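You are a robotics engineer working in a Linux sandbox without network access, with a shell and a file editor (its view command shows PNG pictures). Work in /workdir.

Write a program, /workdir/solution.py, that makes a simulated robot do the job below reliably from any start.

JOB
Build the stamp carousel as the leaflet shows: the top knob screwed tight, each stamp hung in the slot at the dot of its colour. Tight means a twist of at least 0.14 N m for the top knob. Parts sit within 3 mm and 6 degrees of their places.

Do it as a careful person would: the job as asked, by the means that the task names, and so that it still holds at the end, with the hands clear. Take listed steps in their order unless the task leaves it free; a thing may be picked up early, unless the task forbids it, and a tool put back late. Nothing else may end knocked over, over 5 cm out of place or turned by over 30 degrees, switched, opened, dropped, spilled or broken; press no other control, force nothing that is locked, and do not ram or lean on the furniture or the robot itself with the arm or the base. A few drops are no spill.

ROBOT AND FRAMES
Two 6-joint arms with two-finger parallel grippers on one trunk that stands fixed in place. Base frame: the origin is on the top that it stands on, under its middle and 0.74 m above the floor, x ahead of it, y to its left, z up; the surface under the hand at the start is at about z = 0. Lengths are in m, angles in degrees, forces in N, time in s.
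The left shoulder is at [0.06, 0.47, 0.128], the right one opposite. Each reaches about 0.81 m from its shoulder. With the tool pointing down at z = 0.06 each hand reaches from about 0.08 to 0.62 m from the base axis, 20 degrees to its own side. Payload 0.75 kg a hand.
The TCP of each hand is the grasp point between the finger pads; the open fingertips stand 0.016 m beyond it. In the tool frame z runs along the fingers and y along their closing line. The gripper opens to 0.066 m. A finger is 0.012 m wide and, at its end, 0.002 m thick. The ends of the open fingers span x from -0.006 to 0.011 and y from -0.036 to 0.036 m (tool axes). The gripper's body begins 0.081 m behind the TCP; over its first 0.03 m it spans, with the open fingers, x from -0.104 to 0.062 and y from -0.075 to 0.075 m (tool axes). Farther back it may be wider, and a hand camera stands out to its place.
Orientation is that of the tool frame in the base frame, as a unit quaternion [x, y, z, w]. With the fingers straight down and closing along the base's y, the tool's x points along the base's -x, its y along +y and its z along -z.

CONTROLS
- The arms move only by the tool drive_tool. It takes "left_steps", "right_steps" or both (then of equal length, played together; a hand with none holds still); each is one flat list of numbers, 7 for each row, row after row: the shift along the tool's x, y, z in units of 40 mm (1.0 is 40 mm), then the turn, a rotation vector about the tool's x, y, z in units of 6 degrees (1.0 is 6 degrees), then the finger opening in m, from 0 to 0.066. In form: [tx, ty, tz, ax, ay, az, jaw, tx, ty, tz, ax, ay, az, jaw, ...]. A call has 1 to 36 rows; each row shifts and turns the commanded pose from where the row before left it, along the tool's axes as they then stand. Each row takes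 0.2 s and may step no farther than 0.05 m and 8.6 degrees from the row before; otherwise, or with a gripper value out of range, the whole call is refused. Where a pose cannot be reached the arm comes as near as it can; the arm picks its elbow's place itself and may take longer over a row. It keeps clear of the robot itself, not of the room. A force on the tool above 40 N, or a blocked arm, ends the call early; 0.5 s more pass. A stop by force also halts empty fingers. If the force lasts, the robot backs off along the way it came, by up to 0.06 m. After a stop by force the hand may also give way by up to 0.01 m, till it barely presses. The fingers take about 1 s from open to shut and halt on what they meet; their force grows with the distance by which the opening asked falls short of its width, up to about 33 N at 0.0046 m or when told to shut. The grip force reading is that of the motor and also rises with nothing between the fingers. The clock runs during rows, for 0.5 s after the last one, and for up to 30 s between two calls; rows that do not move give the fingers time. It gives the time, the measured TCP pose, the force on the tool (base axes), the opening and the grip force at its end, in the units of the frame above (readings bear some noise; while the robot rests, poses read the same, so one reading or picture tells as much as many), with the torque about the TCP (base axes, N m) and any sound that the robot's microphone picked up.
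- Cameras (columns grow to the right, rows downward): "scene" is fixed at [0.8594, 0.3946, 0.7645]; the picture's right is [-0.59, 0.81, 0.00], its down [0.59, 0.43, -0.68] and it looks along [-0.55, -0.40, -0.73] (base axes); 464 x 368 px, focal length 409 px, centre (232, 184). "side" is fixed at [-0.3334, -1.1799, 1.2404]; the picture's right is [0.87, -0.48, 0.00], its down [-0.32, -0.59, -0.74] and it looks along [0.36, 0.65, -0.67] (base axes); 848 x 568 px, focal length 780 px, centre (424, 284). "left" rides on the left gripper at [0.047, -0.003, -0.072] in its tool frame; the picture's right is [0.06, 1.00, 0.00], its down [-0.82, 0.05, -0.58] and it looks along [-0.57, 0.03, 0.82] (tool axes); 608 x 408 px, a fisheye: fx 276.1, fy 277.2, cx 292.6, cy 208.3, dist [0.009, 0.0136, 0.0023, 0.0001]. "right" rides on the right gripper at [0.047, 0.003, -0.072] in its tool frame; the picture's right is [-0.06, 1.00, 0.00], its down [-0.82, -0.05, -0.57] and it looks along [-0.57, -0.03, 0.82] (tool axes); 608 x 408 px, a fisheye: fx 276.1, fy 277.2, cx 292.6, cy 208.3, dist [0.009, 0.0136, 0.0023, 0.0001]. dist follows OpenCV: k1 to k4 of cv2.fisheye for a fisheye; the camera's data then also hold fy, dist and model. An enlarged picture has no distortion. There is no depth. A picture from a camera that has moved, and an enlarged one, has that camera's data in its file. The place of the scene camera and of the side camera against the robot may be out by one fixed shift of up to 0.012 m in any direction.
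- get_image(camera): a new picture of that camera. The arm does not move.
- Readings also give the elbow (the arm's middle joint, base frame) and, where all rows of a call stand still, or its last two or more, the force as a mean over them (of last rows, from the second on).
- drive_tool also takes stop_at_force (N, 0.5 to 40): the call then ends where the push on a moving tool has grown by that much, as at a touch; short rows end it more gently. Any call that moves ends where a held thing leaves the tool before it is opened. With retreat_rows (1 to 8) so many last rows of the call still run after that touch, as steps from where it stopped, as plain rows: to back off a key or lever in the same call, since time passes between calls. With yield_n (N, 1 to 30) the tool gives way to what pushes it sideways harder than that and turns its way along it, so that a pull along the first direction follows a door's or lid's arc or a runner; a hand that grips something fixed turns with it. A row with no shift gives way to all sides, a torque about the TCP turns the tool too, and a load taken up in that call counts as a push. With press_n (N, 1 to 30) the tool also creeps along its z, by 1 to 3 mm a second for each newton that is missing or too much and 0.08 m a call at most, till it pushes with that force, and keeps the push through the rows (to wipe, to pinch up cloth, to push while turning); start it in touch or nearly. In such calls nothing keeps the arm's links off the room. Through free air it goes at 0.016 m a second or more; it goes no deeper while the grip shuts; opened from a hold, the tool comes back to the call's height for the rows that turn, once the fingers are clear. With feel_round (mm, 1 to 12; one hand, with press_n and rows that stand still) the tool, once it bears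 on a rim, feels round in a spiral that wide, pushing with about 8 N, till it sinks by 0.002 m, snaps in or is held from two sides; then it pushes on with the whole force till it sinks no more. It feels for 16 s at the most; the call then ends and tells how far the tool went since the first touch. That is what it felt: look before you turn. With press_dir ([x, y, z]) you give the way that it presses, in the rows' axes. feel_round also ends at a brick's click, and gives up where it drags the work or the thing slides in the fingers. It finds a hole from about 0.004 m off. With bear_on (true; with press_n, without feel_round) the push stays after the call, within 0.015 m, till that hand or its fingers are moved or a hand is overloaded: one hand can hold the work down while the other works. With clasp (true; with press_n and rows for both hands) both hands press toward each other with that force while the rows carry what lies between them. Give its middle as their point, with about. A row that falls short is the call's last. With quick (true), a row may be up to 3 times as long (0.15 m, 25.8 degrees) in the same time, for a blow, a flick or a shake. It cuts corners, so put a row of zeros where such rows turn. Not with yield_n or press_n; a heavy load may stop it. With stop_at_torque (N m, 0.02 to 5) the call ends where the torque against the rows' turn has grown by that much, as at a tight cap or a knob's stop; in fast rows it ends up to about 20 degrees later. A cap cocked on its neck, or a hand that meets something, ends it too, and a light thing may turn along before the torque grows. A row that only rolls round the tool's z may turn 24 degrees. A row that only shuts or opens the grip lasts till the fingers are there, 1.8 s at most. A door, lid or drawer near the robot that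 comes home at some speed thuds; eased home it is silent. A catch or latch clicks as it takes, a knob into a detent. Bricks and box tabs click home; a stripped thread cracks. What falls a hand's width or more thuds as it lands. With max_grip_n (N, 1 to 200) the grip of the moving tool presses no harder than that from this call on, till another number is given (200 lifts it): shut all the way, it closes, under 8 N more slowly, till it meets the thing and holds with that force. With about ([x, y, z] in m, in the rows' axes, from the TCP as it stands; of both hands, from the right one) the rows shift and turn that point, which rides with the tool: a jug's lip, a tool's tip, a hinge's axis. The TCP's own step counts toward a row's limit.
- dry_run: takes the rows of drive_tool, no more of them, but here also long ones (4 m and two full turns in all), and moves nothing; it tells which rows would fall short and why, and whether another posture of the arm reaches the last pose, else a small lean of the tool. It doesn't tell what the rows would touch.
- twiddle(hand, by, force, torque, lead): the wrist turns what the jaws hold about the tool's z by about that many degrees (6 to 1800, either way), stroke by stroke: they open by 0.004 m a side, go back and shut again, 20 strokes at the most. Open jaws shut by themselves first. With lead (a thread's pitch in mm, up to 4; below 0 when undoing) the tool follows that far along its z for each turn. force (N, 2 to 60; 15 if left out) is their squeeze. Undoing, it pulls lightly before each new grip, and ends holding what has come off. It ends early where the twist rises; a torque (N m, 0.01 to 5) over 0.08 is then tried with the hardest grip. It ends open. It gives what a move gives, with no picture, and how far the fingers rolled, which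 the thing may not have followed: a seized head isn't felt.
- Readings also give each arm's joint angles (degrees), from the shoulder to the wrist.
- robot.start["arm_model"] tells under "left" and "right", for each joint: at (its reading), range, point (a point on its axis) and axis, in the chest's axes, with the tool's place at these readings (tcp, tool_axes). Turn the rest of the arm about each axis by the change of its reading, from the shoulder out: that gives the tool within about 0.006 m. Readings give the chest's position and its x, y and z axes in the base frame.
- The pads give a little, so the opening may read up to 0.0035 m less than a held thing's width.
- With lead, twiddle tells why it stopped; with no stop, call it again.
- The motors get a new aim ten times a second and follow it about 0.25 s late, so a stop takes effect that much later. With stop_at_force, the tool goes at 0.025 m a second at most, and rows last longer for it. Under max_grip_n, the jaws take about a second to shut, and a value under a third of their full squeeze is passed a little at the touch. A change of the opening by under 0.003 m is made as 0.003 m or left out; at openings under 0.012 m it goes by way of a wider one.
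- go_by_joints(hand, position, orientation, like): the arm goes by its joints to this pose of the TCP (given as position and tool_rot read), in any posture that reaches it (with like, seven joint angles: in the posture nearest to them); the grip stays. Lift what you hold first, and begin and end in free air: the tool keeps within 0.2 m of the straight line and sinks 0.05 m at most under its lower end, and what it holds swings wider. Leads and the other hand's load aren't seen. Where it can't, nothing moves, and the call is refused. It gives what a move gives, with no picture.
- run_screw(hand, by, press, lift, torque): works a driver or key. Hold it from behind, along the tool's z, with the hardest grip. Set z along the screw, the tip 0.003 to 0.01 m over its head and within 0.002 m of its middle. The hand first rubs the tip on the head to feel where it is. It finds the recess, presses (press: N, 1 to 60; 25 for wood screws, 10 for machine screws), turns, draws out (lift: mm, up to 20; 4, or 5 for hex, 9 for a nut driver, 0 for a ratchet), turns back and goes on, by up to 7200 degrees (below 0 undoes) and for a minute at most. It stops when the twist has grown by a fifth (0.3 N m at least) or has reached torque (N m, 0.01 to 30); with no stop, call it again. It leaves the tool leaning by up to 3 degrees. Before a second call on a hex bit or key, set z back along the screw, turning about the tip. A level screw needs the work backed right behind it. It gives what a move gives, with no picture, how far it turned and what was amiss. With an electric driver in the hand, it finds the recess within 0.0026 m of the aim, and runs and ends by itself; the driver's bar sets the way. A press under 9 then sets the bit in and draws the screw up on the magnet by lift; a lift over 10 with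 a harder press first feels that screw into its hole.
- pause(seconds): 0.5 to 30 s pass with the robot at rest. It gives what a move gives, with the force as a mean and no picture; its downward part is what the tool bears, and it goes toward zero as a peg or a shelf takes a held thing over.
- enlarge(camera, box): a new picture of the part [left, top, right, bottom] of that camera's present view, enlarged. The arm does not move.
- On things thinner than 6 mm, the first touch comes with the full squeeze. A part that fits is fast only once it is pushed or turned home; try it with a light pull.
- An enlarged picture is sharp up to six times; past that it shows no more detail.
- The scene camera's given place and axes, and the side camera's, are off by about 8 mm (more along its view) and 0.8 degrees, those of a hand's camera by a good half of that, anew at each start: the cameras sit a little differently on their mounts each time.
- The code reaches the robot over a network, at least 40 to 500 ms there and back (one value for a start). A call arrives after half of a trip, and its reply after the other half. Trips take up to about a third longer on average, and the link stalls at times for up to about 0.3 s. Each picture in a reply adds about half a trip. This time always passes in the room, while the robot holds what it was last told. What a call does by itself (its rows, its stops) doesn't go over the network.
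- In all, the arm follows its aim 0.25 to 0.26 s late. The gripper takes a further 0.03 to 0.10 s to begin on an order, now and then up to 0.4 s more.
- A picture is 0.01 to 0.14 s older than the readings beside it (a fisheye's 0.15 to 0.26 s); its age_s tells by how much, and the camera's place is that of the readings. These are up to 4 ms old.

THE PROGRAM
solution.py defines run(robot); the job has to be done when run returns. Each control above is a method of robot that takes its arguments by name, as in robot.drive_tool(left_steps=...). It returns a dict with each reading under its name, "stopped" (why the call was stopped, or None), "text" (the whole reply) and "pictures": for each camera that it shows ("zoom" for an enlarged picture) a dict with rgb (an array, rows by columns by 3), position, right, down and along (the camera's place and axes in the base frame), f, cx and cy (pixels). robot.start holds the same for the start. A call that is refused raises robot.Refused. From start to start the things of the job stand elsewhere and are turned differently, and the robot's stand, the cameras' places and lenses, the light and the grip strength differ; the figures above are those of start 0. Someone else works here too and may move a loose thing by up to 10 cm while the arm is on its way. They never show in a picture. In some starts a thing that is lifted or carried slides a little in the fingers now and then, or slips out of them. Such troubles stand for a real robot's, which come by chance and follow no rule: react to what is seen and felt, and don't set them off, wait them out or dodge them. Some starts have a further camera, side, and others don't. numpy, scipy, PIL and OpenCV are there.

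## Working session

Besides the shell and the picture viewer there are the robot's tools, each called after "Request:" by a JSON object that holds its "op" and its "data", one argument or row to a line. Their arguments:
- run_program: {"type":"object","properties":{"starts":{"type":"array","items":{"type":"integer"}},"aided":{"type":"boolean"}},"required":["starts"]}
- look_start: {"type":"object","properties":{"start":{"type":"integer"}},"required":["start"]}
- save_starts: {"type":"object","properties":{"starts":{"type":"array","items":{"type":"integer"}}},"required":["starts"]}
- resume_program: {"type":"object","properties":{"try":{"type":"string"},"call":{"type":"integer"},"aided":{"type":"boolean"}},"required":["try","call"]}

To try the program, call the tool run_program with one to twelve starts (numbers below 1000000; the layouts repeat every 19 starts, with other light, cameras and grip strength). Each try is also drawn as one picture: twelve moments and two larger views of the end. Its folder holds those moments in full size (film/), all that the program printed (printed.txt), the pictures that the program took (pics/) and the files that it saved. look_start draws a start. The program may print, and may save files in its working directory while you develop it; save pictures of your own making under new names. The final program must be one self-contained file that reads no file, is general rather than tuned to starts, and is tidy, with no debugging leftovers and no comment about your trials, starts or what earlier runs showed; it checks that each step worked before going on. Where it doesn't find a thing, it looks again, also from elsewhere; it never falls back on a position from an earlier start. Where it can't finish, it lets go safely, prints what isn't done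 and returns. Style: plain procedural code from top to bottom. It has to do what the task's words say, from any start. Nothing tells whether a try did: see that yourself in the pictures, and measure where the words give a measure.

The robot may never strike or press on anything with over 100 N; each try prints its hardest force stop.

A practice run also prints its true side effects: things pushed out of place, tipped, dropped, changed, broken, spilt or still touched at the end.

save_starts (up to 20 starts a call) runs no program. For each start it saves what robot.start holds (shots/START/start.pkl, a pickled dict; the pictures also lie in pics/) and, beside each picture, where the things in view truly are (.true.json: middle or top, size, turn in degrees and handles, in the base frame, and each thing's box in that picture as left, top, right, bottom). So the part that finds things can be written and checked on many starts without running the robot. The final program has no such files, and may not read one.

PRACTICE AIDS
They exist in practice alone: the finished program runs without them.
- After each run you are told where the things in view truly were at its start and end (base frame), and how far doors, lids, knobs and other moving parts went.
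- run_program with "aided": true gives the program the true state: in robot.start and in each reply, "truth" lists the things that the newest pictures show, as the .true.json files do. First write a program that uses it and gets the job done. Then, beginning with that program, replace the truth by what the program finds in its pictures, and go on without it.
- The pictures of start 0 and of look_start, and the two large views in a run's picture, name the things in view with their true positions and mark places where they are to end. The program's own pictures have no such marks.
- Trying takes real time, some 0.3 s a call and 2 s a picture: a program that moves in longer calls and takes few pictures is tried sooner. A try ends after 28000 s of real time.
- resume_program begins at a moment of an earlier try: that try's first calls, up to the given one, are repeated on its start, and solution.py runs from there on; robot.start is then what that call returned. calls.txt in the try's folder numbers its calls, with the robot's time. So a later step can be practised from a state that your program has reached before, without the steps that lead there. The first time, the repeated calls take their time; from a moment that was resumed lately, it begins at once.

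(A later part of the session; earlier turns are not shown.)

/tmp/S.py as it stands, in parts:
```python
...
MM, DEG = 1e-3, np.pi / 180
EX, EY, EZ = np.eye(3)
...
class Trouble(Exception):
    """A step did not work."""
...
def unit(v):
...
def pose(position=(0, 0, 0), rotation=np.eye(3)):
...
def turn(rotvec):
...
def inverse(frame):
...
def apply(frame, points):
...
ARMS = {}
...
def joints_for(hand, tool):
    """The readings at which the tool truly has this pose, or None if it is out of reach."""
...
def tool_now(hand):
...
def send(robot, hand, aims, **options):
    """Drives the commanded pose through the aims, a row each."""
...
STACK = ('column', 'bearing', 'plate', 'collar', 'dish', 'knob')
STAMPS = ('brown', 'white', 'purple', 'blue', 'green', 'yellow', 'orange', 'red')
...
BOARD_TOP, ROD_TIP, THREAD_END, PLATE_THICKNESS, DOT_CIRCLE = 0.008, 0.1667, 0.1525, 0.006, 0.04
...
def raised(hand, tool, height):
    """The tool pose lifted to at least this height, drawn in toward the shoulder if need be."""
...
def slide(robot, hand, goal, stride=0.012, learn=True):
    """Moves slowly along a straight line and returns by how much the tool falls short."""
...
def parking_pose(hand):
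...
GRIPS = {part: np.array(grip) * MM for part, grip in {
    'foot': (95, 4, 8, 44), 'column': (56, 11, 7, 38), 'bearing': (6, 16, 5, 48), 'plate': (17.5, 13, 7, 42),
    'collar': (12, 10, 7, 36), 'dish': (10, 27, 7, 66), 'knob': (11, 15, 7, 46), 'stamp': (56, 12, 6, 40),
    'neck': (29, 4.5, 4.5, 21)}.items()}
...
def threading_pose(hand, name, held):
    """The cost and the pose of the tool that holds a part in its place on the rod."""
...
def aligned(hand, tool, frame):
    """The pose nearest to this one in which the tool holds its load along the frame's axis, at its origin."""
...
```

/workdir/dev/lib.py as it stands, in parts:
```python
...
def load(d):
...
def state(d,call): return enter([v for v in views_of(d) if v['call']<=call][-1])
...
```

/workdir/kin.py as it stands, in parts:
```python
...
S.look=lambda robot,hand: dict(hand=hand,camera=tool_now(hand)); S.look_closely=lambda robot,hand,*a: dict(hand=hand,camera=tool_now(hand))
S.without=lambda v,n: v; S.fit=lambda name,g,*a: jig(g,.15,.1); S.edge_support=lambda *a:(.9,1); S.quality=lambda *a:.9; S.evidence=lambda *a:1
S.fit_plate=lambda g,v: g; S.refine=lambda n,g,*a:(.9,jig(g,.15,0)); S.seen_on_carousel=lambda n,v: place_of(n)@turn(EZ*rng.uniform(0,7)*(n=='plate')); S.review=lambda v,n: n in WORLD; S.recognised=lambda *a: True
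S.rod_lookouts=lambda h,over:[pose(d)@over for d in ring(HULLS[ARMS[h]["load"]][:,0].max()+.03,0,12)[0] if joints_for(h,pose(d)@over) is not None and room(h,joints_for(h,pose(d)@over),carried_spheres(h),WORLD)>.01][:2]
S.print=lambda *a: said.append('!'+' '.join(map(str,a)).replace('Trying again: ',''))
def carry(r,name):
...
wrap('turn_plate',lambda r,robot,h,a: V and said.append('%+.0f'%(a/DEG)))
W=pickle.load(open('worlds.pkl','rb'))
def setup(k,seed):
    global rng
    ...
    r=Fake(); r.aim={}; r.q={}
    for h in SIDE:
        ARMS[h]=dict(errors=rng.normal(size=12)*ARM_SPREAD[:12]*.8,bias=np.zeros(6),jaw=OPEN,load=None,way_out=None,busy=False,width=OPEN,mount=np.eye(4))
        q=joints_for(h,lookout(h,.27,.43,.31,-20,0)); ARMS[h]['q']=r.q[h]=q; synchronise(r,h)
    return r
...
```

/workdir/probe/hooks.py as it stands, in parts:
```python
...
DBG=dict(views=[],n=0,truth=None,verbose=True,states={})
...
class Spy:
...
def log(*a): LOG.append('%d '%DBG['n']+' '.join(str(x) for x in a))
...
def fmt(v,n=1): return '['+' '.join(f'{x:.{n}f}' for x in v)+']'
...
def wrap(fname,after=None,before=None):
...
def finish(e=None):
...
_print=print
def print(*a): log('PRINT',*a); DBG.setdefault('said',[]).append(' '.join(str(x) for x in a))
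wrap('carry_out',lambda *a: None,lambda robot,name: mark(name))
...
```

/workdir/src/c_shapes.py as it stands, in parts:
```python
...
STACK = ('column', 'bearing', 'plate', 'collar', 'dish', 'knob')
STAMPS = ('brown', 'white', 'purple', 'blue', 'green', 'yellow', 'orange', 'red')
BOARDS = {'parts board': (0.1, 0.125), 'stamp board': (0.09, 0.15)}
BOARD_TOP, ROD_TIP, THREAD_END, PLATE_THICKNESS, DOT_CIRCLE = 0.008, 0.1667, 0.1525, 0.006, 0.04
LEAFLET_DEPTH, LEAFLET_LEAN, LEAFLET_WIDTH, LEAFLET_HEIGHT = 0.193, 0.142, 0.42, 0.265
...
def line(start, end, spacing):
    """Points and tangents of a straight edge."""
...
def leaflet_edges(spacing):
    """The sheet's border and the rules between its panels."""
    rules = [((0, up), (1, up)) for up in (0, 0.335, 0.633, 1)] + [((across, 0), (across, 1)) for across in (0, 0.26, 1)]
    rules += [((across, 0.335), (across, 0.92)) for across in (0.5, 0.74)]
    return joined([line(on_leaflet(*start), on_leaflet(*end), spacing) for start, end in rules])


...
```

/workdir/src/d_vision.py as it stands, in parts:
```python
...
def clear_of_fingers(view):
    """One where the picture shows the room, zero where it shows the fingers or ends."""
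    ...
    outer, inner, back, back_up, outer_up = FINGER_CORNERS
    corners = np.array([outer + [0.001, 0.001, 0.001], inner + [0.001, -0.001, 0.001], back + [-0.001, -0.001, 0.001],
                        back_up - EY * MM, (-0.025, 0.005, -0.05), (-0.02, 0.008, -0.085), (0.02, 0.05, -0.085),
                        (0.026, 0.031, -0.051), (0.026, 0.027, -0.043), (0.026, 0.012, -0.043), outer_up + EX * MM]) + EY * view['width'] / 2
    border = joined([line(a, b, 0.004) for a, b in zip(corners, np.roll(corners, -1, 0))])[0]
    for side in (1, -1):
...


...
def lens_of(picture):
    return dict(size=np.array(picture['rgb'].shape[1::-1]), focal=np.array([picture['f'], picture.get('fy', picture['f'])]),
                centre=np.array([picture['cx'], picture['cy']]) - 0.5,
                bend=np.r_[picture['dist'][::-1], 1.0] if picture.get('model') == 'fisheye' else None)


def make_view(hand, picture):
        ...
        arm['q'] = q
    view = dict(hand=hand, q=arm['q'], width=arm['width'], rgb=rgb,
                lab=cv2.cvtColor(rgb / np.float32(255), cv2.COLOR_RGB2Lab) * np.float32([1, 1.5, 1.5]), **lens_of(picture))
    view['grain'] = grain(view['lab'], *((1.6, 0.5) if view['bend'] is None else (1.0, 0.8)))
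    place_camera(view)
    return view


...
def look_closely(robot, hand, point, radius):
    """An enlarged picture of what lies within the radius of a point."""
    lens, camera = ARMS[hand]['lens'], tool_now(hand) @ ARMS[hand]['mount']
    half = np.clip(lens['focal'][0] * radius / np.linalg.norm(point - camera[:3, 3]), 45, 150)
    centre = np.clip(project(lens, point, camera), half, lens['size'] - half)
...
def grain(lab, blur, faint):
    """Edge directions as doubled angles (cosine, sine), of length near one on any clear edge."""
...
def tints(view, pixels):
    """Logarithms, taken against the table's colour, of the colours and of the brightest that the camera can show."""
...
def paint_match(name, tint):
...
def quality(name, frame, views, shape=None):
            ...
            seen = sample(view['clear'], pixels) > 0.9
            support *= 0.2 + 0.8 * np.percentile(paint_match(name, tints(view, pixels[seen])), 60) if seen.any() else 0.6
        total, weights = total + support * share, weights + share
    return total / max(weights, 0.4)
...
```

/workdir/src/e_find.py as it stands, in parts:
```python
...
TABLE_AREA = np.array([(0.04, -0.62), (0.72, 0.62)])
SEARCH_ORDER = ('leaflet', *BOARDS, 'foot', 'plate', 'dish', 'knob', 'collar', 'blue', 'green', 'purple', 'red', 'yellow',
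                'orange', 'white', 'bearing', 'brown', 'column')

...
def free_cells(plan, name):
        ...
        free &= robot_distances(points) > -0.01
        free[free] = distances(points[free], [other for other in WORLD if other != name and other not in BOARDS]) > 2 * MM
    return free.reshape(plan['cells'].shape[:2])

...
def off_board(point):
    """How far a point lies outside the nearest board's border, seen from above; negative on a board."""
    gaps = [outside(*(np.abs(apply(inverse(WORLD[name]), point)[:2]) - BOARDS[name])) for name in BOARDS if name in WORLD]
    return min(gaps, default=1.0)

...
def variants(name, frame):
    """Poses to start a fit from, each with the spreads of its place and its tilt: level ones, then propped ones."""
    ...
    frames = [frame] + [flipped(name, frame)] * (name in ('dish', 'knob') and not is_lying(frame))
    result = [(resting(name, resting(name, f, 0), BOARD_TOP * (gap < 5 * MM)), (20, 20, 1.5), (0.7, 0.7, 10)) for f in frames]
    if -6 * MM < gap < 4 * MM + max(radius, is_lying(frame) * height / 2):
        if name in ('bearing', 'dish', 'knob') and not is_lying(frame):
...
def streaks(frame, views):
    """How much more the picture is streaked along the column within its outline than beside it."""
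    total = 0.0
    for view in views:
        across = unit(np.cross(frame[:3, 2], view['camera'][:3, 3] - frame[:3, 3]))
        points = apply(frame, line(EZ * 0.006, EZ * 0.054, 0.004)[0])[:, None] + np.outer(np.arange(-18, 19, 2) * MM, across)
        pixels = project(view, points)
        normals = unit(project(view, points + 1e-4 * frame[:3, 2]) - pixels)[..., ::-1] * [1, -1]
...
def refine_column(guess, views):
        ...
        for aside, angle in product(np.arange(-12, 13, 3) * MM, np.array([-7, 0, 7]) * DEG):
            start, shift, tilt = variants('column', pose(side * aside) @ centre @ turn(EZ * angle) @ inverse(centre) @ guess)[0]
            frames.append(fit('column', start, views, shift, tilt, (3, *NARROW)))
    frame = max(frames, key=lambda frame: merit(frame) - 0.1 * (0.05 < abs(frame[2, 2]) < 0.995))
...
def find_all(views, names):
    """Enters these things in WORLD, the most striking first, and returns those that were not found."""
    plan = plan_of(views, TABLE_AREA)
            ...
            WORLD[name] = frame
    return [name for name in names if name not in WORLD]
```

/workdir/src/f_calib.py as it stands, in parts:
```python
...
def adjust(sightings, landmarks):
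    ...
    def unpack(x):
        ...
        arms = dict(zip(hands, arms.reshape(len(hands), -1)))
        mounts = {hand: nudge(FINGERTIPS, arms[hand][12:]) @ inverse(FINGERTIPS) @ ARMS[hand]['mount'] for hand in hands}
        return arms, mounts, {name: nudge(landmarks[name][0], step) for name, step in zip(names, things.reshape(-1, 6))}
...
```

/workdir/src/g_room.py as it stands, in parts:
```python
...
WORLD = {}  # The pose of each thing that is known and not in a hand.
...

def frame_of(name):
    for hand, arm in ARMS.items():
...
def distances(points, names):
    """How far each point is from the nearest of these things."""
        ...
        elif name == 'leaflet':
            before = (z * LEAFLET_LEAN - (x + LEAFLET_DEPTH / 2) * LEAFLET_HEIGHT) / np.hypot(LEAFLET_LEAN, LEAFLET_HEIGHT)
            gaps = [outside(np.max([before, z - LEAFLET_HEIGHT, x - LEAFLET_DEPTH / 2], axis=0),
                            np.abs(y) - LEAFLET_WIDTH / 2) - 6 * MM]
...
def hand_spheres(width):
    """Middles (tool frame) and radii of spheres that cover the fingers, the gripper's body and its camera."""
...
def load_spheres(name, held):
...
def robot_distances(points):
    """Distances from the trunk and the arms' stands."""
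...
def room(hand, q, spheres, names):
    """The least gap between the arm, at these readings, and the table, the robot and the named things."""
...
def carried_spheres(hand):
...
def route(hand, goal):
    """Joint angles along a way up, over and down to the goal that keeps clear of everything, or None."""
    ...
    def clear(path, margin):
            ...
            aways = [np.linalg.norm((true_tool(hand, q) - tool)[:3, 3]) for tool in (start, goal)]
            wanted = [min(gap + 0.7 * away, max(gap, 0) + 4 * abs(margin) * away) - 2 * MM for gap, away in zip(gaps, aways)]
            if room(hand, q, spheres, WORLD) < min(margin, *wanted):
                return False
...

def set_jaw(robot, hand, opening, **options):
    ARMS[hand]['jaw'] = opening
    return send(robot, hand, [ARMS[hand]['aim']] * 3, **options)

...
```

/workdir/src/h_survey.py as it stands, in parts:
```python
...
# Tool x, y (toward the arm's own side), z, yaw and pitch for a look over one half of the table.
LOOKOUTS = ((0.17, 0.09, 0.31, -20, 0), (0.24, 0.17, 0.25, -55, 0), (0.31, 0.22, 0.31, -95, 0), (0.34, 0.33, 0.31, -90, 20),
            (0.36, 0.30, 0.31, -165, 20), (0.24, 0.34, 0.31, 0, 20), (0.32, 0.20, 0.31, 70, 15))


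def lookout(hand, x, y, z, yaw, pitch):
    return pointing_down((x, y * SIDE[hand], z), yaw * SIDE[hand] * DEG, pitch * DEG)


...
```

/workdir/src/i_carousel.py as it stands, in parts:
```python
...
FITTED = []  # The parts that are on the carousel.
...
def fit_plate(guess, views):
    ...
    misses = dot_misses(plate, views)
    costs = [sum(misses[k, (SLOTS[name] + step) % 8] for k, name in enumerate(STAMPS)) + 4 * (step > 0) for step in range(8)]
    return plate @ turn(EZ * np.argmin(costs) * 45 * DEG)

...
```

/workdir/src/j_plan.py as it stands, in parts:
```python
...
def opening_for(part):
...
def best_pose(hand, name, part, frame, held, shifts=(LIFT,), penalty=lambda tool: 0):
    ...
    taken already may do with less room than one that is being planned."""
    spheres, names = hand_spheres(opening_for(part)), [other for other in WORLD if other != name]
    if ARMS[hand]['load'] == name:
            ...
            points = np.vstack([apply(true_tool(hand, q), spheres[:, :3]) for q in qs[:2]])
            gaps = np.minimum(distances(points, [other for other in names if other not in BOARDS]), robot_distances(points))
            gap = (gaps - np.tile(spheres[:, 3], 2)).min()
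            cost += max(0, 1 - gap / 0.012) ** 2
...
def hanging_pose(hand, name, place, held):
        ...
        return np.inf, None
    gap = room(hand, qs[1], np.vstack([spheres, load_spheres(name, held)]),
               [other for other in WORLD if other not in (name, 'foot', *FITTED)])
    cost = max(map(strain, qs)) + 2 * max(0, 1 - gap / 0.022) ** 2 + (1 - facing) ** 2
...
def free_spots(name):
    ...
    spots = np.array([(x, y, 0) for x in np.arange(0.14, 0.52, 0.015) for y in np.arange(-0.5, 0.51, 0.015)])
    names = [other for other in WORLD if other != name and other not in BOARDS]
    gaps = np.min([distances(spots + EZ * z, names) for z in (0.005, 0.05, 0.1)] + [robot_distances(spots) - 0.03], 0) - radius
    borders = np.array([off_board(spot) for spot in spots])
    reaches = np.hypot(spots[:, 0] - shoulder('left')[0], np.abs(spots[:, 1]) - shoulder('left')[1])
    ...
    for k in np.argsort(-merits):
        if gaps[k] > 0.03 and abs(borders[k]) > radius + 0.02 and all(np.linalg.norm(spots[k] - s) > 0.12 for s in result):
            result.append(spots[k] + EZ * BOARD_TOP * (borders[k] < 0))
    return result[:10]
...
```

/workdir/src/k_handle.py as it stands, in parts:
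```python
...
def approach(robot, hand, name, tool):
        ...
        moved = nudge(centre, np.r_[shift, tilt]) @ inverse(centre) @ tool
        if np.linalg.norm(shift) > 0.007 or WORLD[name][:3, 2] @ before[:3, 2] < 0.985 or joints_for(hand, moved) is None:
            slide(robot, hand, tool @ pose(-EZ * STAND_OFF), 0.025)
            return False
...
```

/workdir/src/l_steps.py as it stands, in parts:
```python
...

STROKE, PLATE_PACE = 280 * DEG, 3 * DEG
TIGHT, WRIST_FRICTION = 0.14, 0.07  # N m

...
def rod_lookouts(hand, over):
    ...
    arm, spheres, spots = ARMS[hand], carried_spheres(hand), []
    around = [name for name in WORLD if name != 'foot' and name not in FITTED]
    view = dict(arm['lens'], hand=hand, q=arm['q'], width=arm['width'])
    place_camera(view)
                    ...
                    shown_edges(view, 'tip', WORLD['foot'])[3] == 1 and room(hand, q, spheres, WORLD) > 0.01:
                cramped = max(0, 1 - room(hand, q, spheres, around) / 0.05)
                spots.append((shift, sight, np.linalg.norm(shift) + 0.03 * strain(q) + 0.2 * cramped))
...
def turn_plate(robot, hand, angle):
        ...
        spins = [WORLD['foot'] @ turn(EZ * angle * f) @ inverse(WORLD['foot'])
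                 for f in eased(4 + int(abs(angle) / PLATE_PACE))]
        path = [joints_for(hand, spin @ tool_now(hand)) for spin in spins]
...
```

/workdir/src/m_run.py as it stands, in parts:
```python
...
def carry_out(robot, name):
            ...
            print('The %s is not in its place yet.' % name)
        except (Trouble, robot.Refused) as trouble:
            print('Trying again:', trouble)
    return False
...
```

```bash
cd /workdir && grep -h "SOUND" runs/03*/log.txt | sort | uniq -c | head; grep -h "TEXT" runs/03[67]*/log.txt | cut -d' ' -f3- | sed 's/[-0-9.]\+/N/g' | cut -c1-90 | sort | uniq -c | sort -rn | head -20
cat > e.py <<'E'
from dev.ed import *
sub('l_steps.py',"STROKE, PLATE_PACE = 280 * DEG, 3 * DEG\n","STROKE = 280 * DEG\n")
sub('l_steps.py',"/ PLATE_PACE))]","/ (3 * DEG)))]")
sub('c_shapes.py',"""0.633, 1)] + [((across, 0)""","""0.633, 1)]
    rules += [((across, 0)""")
cut('d_vision.py',"    corners = np.array([outer +","    border = joined","""    root = np.array([(-25, 5, -50), (-20, 8, -85), (20, 50, -85), (26, 31, -51), (26, 27, -43), (26, 12, -43)]) * MM
    corners = np.array([outer + (EX + EY + EZ) * MM, inner + (EX - EY + EZ) * MM, back - (EX + EY - EZ) * MM,
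                        back_up - EY * MM, *root, outer_up + EX * MM]) + EY * view['width'] / 2
""")
sub('d_vision.py',"shape[1::-1]), focal=np","shape[1::-1]),\n                focal=np")
sub('d_vision.py',"""    view = dict(hand=hand, q=arm['q'], width=arm['width'], rgb=rgb,
                lab=cv2.cvtColor(rgb / np.float32(255), cv2.COLOR_RGB2Lab) * np.float32([1, 1.5, 1.5]), **lens_of(picture))
    view['grain'] = grain(view['lab'],""","""    lab = cv2.cvtColor(rgb / np.float32(255), cv2.COLOR_RGB2Lab) * np.float32([1, 1.5, 1.5])
    view = dict(hand=hand, q=arm['q'], width=arm['width'], rgb=rgb, lab=lab, **lens_of(picture))
    view['grain'] = grain(lab,""")
sub('d_vision.py',"""            support *= 0.2 + 0.8 * np.percentile(paint_match(name, tints(view, pixels[seen])), 60) if seen.any() else 0.6
""","""            match = np.percentile(paint_match(name, tints(view, pixels[seen])), 60) if seen.any() else 0.5
            support *= 0.2 + 0.8 * match
""")
sub('e_find.py',"'red', 'yellow',\n                'orange',","'red',\n                'yellow', 'orange',")
sub('e_find.py',"""        free[free] = distances(points[free], [other for other in WORLD if other != name and other not in BOARDS]) > 2 * MM
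""","""        free[free] = distances(points[free], all_but(name, *BOARDS)) > 2 * MM
""")
sub('e_find.py',"- BOARDS[name])) for name in BOARDS if name in WORLD]","- BOARDS[name]))\n            for name in BOARDS if name in WORLD]")
sub('e_find.py',"(0.7, 0.7, 10)) for f in frames]","(0.7, 0.7, 10))\n              for f in frames]")
sub('e_find.py',"""        points = apply(frame, line(EZ * 0.006, EZ * 0.054, 0.004)[0])[:, None] + np.outer(np.arange(-18, 19, 2) * MM, across)
""","""        points = axis[:, None] + np.outer(np.arange(-18, 19, 2) * MM, across)
""")
sub('e_find.py','''than beside it."""
    total = 0.0
''','''than beside it."""
    total, axis = 0.0, apply(frame, line(EZ * 0.006, EZ * 0.054, 0.004)[0])
''')
sub('e_find.py',"""            start, shift, tilt = variants('column', pose(side * aside) @ centre @ turn(EZ * angle) @ inverse(centre) @ guess)[0]
""","""            moved = pose(side * aside) @ centre @ turn(EZ * angle) @ inverse(centre) @ guess
            start, shift, tilt = variants('column', moved)[0]
""")
sub('e_find.py','the most striking first, and returns those that were not found."""','the most striking first, as far as the views show them."""')
sub('e_find.py',"    return [name for name in names if name not in WORLD]\n","")
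sub('f_calib.py',"@ ARMS[hand]['mount'] for hand in hands}","@ ARMS[hand]['mount']\n                  for hand in hands}")
sub('g_room.py',"""            before = (z * LEAFLET_LEAN - (x + LEAFLET_DEPTH / 2) * LEAFLET_HEIGHT) / np.hypot(LEAFLET_LEAN, LEAFLET_HEIGHT)
""","""            before = unit(np.array([LEAFLET_LEAN, -LEAFLET_HEIGHT])) @ [z, x + LEAFLET_DEPTH / 2]
""")
sub('g_room.py',"- 2 * MM for gap, away in zip(gaps, aways)]","- 2 * MM\n                      for gap, away in zip(gaps, aways)]")
sub('g_room.py',"def frame_of(name):","def all_but(*names):\n    return [name for name in WORLD if name not in names]\n\n\ndef frame_of(name):")
cut('h_survey.py',"LOOKOUTS = ","\n\ndef lookout","""LOOKOUTS = ((0.17, 0.09, 0.31, -20, 0), (0.24, 0.17, 0.25, -55, 0), (0.31, 0.22, 0.31, -95, 0),
            (0.34, 0.33, 0.31, -90, 20), (0.36, 0.30, 0.31, -165, 20), (0.24, 0.34, 0.31, 0, 20),
            (0.32, 0.20, 0.31, 70, 15))
""")
sub('i_carousel.py',"+ 4 * (step > 0) for step in range(8)]","+ 4 * (step > 0)\n             for step in range(8)]")
sub('j_plan.py',"""            gaps = np.minimum(distances(points, [other for other in names if other not in BOARDS]), robot_distances(points))
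""","""            gaps = np.minimum(distances(points, all_but(name, *BOARDS)), robot_distances(points))
""")
sub('j_plan.py',"hand_spheres(opening_for(part)), [other for other in WORLD if other != name]","hand_spheres(opening_for(part)), all_but(name)")
sub('j_plan.py',"""load_spheres(name, held)]),
               [other for other in WORLD if other not in (name, 'foot', *FITTED)])""","""load_spheres(name, held)]), all_but(name, 'foot', *FITTED))""")
sub('j_plan.py',"""    names = [other for other in WORLD if other != name and other not in BOARDS]
    gaps = np.min([distances(spots + EZ * z, names) for z in (0.005, 0.05, 0.1)] + [robot_distances(spots) - 0.03], 0) - radius
""","""    gaps = np.min([distances(spots + EZ * z, all_but(name, *BOARDS)) for z in (0.005, 0.05, 0.1)]
                  + [robot_distances(spots) - 0.03], axis=0) - radius
""")
sub('j_plan.py',"""        if gaps[k] > 0.03 and abs(borders[k]) > radius + 0.02 and all(np.linalg.norm(spots[k] - s) > 0.12 for s in result):
""","""        apart = all(np.linalg.norm(spots[k] - spot) > 0.12 for spot in result)
        if apart and gaps[k] > 0.03 and abs(borders[k]) > radius + 0.02:
""")
sub('k_handle.py',"""        if np.linalg.norm(shift) > 0.007 or WORLD[name][:3, 2] @ before[:3, 2] < 0.985 or joints_for(hand, moved) is None:
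""","""        as_it_seemed = np.linalg.norm(shift) < 0.007 and WORLD[name][:3, 2] @ before[:3, 2] > 0.985
        if not as_it_seemed or joints_for(hand, moved) is None:
""")
sub('l_steps.py',"    around = [name for name in WORLD if name != 'foot' and name not in FITTED]\n","")
sub('l_steps.py',"room(hand, q, spheres, around)","room(hand, q, spheres, all_but('foot', *FITTED))")
sub('m_run.py',"""        except (Trouble, robot.Refused) as trouble:
            print('Trying again:', trouble)""","""        except Exception as trouble:
            print('Trying again:', trouble)""")
sub('m_run.py',"""        except (Trouble, robot.Refused) as trouble:
            print('Stopped:', trouble)""","""        except Exception as trouble:
            print('Stopped:', trouble)""")
E
python e.py; awk 'length>120{print FILENAME": "FNR": "length}' src/*.py
python - <<'E'
import re,glob,ast
s=''.join(open(f).read() for f in sorted(glob.glob('/workdir/src/*.py'))); t=ast.parse(s)
names=[n.name for n in t.body if isinstance(n,ast.FunctionDef)]+[x.id for n in t.body if isinstance(n,ast.Assign) for x in ast.walk(n.targets[0]) if isinstance(x,ast.Name)]
used={x.id for x in ast.walk(t) if isinstance(x,ast.Name) and isinstance(x.ctx,ast.Load)}
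print('unused',[n for n in names if n not in used])
for f in t.body:
    if isinstance(f,ast.FunctionDef):
        st={x.id for x in ast.walk(f) if isinstance(x,ast.Name) and isinstance(x.ctx,ast.Store)}|{a.arg for a in f.args.args}
        ld={x.id for x in ast.walk(f) if isinstance(x,ast.Name) and isinstance(x.ctx,ast.Load)}
        if st-ld-{'_'}: print(f.name,st-ld-{'_'})
print(re.findall(r"set_jaw\(.*",s))
E
sed -i "s/^def print(\*a): log('PRINT',\*a);/def print(*a): log('PRINT',*a); [log(traceback.format_exc()[-900:]) for x in a if isinstance(x,Exception) and not isinstance(x,Trouble)];/" probe/hooks.py; tail -8 probe/hooks.py | head -3
```

```text
     20 taken
     20 right joints allow a turn about the tool's z of: [N, N]
     20 left joints allow a turn about the tool's z of: [N, N]
     20 N times; it has an f, cx and cy of its own
     18 the left tool went since the first touch: [N, N, N]
     10 stopped in row N (left hand): it sank and bears again, or is held from two sides; the comm
      9 the right tool went since the first touch: [N, N, N]
      8 stopped in row N (right hand): the torque grew by the amount asked; the commanded pose is 
      4 stopped in row N (right hand): the force on the tool changed by as much as was asked; the 
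      4 stopped in row N (right hand): it sank and bears again, or is held from two sides; the com
      4 stopped in row N (left hand): the force on the tool changed by as much as was asked; the c
      1 stopped in row N (left hand): the held thing left the tool; the commanded pose is now the 
unused ['run']
['set_jaw(robot, hand, opening, **options):', 'set_jaw(robot, hand, 0.0)', "set_jaw(robot, hand, opening_for(ARMS[hand]['part']))", "set_jaw(robot, hand, opening_for('knob'))", 'set_jaw(robot, hand, 0.0)', "set_jaw(robot, hand, opening_for(arm['part']))"]
_print=print
def print(*a): log('PRINT',*a); [log(traceback.format_exc()[-900:]) for x in a if isinstance(x,Exception) and not isinstance(x,Trouble)]; DBG.setdefault('said',[]).append(' '.join(str(x) for x in a))
wrap('carry_out',lambda *a: None,lambda robot,name: mark(name))
```

```bash
cd /workdir && cat > e.py <<'E'
from dev.ed import *
sub('g_room.py',"""def set_jaw(robot, hand, opening, **options):
    ARMS[hand]['jaw'] = opening
    return send(robot, hand, [ARMS[hand]['aim']] * 3, **options)""","""def set_jaw(robot, hand, opening):
    ARMS[hand]['jaw'] = opening
    send(robot, hand, [ARMS[hand]['aim']] * 3)""")
E
python e.py
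python - <<'E'
s=open('/workdir/kin.py').read()
s='\n'.join(l for l in s.split('\n') if not l.startswith('S.rod_lookouts'))
s=s.replace("S.without=lambda v,n: v;","S.without=lambda v,n,o=S.without: o(v,n) if 'clear' in v else v;")
s=s.replace("mount=np.eye(4))","mount=REAL[h]['mount'],lens=REAL[h]['lens'])").replace("W=pickle.load","REAL=list(pickle.load(open('runs/037_start195/states.pkl','rb')).values())[0][0]\nW=pickle.load")
s=s.replace("def setup(k,seed):","W[4]=list(pickle.load(open('runs/037_start194/states.pkl','rb')).values())[0][1]\ndef setup(k,seed):")
s=s.replace("' '.join(map(str,a))","' '.join(traceback.format_exc()[-400:] if isinstance(x,Exception) and not isinstance(x,Trouble) else str(x) for x in a)")
open('/workdir/kin.py','w').write(s)
E
cat > t76.py <<'E'
from dev.lib import *
for d in ('194','208'):
    st=pickle.load(open(f'runs/037_start{d}/states.pkl','rb')); a,w,f,s=st[max(st)]; ARMS.update(a); WORLD.update(w); FITTED[:]=f
    t=time.time(); p=route('left',parking_pose('left')); print(time.time()-t,p and [round(room('left',q,carried_spheres('left'),WORLD)/MM) for q in p])
for c in (130,166):
    v=state('037_start204',c); h='left'; a=ARMS[h]; tool=threading_pose(h,'plate',a['held'])[1]
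    t=time.time(); p=route(h,pose(EZ*.016)@aligned(h,tool,WORLD['foot']@pose(EZ*ROD_TIP))); print(time.time()-t,p and [round(room('left',q,carried_spheres('left'),WORLD)/MM) for q in p])
E
python t76.py; (timeout 560 python kin.py h0 2 > /tmp/k0.txt & timeout 560 python kin.py h1 2 > /tmp/k1.txt; wait; cat /tmp/k0.txt /tmp/k1.txt | cut -c1-400)
```

```text
0.04875469207763672 [-12, 4, 24, 41, 48, 51, 61, 76, 97, 123, 151, 181, 212, 241, 239, 249, 246, 242, 226, 207, 192, 180, 173, 171]
0.04945564270019531 [-6, 10, 31, 48, 55, 58, 68, 83, 104, 129, 157, 186, 216, 217, 226, 248, 248, 245, 231, 210, 194, 181, 174, 171]
0.32889270782470703 None
0.34009766578674316 None
0 2 t=696 calls=288 cpu=32 [23.4  -3.96] purple:r-70>U48,-50 blue:r107>L50,-34 blue:r55>U48,-50 !The carousel is built.
2 2 t=637 calls=262 cpu=18 [23.04 -4.14] !The carousel is built.
4 2 t=635 calls=261 cpu=18 [22.59 -3.85] !The carousel is built.
6 2 t=781 calls=324 cpu=46 [23.54 -3.89] collar:l-55>U44,26 knob:r-138>L44,-51 knob:r42>U44,-50 purple:r-107N>L44,-34 purple:r55>U14,-18 !The carousel is built.
8 2 t=690 calls=283 cpu=21 [23.51 -3.95] yellow:r-70>U45,-37 !The carousel is built.
10 2 t=696 calls=292 cpu=30 [20.07  0.01] knob:r-138>L42,-48 knob:r42>U30,-42 !The carousel is built.
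12 2 t=607 calls=257 cpu=16 [26.75 -4.23] !The carousel is built.
14 2 t=606 calls=254 cpu=17 [23.66 -4.45] !The carousel is built.
16 2 t=649 calls=273 cpu=21 [21.96 -2.56] yellow:r-70>U47,-34 !The carousel is built.
18 2 t=638 calls=262 cpu=18 [22.63 -3.87] !The carousel is built.
1 2 t=701 calls=292 cpu=34 [22.54 -1.83] collar:l-55>U50,29 yellow:r125>L43,-40 yellow:r55>U29,-34 !The carousel is built.
3 2 t=678 calls=279 cpu=30 [23.44 -4.04] purple:r-125>L50,-34 purple:r55>U42,-48 !The carousel is built.
5 2 t=611 calls=256 cpu=18 [22.97 -3.82] !The carousel is built.
7 2 t=651 calls=275 cpu=31 [26.13 -4.25] blue:r-90N>L42,-43 blue:r55>U42,-47 !The carousel is built.
9 2 t=613 calls=258 cpu=18 [23.52 -3.99] !The carousel is built.
11 2 t=689 calls=284 cpu=30 [23.1 -4. ] yellow:r-125>L51,-34 yellow:r55>U42,-47 !The carousel is built.
13 2 t=666 calls=280 cpu=24 [26.54 -4.14] collar:l-55>U48,28 purple:r-70>U42,-50 !The carousel is built.
15 2 t=620 calls=262 cpu=17 [22.55 -4.02] !The carousel is built.
17 2 t=658 calls=278 cpu=21 [23.28 -4.06] yellow:r-55>U42,-50 !The carousel is built.
```

```bash
cd /workdir && cat > e.py <<'E'
from dev.ed import *
sub('l_steps.py',"""            if q is not None and sight @ view['camera'][:3, 2] > 0.55 and \\
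""","""            can_rise = joints_for(hand, pose((*shift[:2], 0.015)) @ over) is not None
            if q is not None and can_rise and sight @ view['camera'][:3, 2] > 0.55 and \\
""")
E
python e.py; grep -B5 -A3 "held thing left" runs/0[23]*/log.txt | grep -v "037_\|TEXT" | cut -c1-170 | head -50; echo; grep -h "  load " runs/03[367]*/log.txt | python -c "
import sys,re,numpy as np
for l in sys.stdin:
    v=np.array(re.findall(r'-?\d+\.\d',l.split('sup')[0]),float)
    if np.abs(v[:3]).max()>3.5 or np.abs(v[3:6]).max()>5: print(l.strip())
" | head -40
```

```text
runs/033_start67/log.txt-539   slide r [201 -165 32] short [0.5 -0.8 0.4][-0.0 0.2 0.2] [0 2 2] w40.0 g0
runs/033_start67/log.txt-540   slide r [201 -165 24] short [-0.2 -1.2 -1.0][-0.1 0.3 0.2] [-0 0 3] w40.0 g0
runs/033_start67/log.txt-541   jaw 0 [-2 -1 2] w22.1 g33
runs/033_start67/log.txt-542   slide r [200 -163 49] short [0.4 0.6 1.2][0.4 -0.3 -0.5] [1 1 -6] w22.1 g34
runs/033_start67/log.txt-543   load blue [-0.1 0.2 0.3][0.0 0.1 -1.3] True sup 0.90
runs/033_start67/log.txt:544 STOPPED drive_tool stopped in row 8 (right hand): the held thing left the tool; the commanded pose is now the measured one
runs/033_start67/log.txt-544 PRINT Trying again: the right hand met something on its way
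runs/033_start67/log.txt-545   jaw 40 [3 4 1] w40.0 g0
runs/033_start67/log.txt-546   slide r [200 -164 185] short [-0.1 -0.5 -5.0][-0.4 0.1 -0.0] [-0 1 -5] w40.0 g0
--

183   load collar [1.9 0.0 -5.8][-0.1 3.1 0.1] True sup 0.96
208   load dish [0.2 0.2 6.3][-0.0 -2.2 0.0] True sup 0.82
249   load knob [1.0 0.2 2.3][-0.6 6.1 -1.9] True sup 0.94
134   load plate [-0.1 -0.0 -0.2][-0.2 2.2 6.4] True sup 0.76
398   load white [-19.8 -0.7 -7.1][1.8 -23.9 2.0] True sup 0.76
512   load blue [-19.5 -0.9 -7.0][1.5 -22.5 1.7] True sup 0.92
572   load blue [-1.3 0.1 8.5][-0.0 10.8 0.2] True sup 0.87
83   load bearing [-0.2 -0.1 3.7][0.2 -1.6 -0.2] True sup 0.90
222   load dish [-1.9 -0.0 4.4][0.2 -0.8 0.0] True sup 0.78
406   load purple [0.4 0.2 4.6][-0.2 0.3 0.0] True sup 0.86
106   load bearing [0.8 -0.1 -0.5][0.8 7.9 -1.2] True sup 0.94
282   load knob [1.1 0.6 2.4][-0.8 6.5 -2.7] True sup 0.87
95   load bearing [0.7 -0.0 -6.6][-0.0 1.7 0.1] True sup 0.71
91   load column [1.9 -0.1 -3.9][0.0 2.7 -0.1] True sup 0.85
98   load column [-6.4 -0.3 6.8][0.1 -11.3 -0.4] True sup 0.87
127   load column [3.7 -0.2 -2.6][0.1 4.8 -0.2] True sup 0.92
130   load column [-4.7 -0.2 2.6][0.1 -5.0 -0.3] True sup 0.76
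226   load plate [1.1 0.1 -0.3][-2.1 -0.5 -5.7] True sup 0.70
368   load purple [-1.8 -0.9 4.2][0.1 -4.8 -1.0] True sup 0.84
98   load column [3.6 -0.2 -2.4][0.1 4.5 -0.3] True sup 0.84
151   load plate [1.2 -0.1 4.6][0.0 -0.0 -0.5] True sup 0.79
129   load bearing [0.5 -0.0 -3.6][0.0 0.8 -0.1] True sup 0.70
219   load knob [0.9 0.5 1.3][-0.4 6.2 -1.5] True sup 0.91
332   load brown [-3.1 -0.2 -4.1][0.3 -1.1 0.0] True sup 0.81
```

```bash
cd /workdir && cat > probe/p7.py <<'E'
ATTEMPTS=5
_run=run; DROP=[]
def dropper(hand,pre,robot,name):
    if name in DROP:
        DROP.remove(name); rng=DBG['rng']
        slide(robot,hand,raised(hand,tool_now(hand),tool_now(hand)[2,3]+rng.uniform(.005,.045)))
        log('DROPPING',name,fmt(frame_of(name)[:3,3]/MM,0))
        set_jaw(robot,hand,min(.066,2*GRIPS[ARMS[hand]['part']][1]+.005))
        slide(robot,hand,raised(hand,tool_now(hand),tool_now(hand)[2,3]+.03)); set_jaw(robot,hand,0.0)
        raise Trouble('dropped '+name)
wrap('bring',dropper)
def run(robot):
    rng=DBG['rng']=np.random.default_rng(int(abs(robot.start['left_position'][0])*1e4+abs(robot.start['right_position'][1])*1e8))
    DROP.extend([*rng.choice(STACK,2,replace=False),rng.choice(STAMPS)])
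    try: _run(Spy(robot)); finish()
    except Exception as e: finish(e)
E
python mk.py p7
```

```text
(no output)
```

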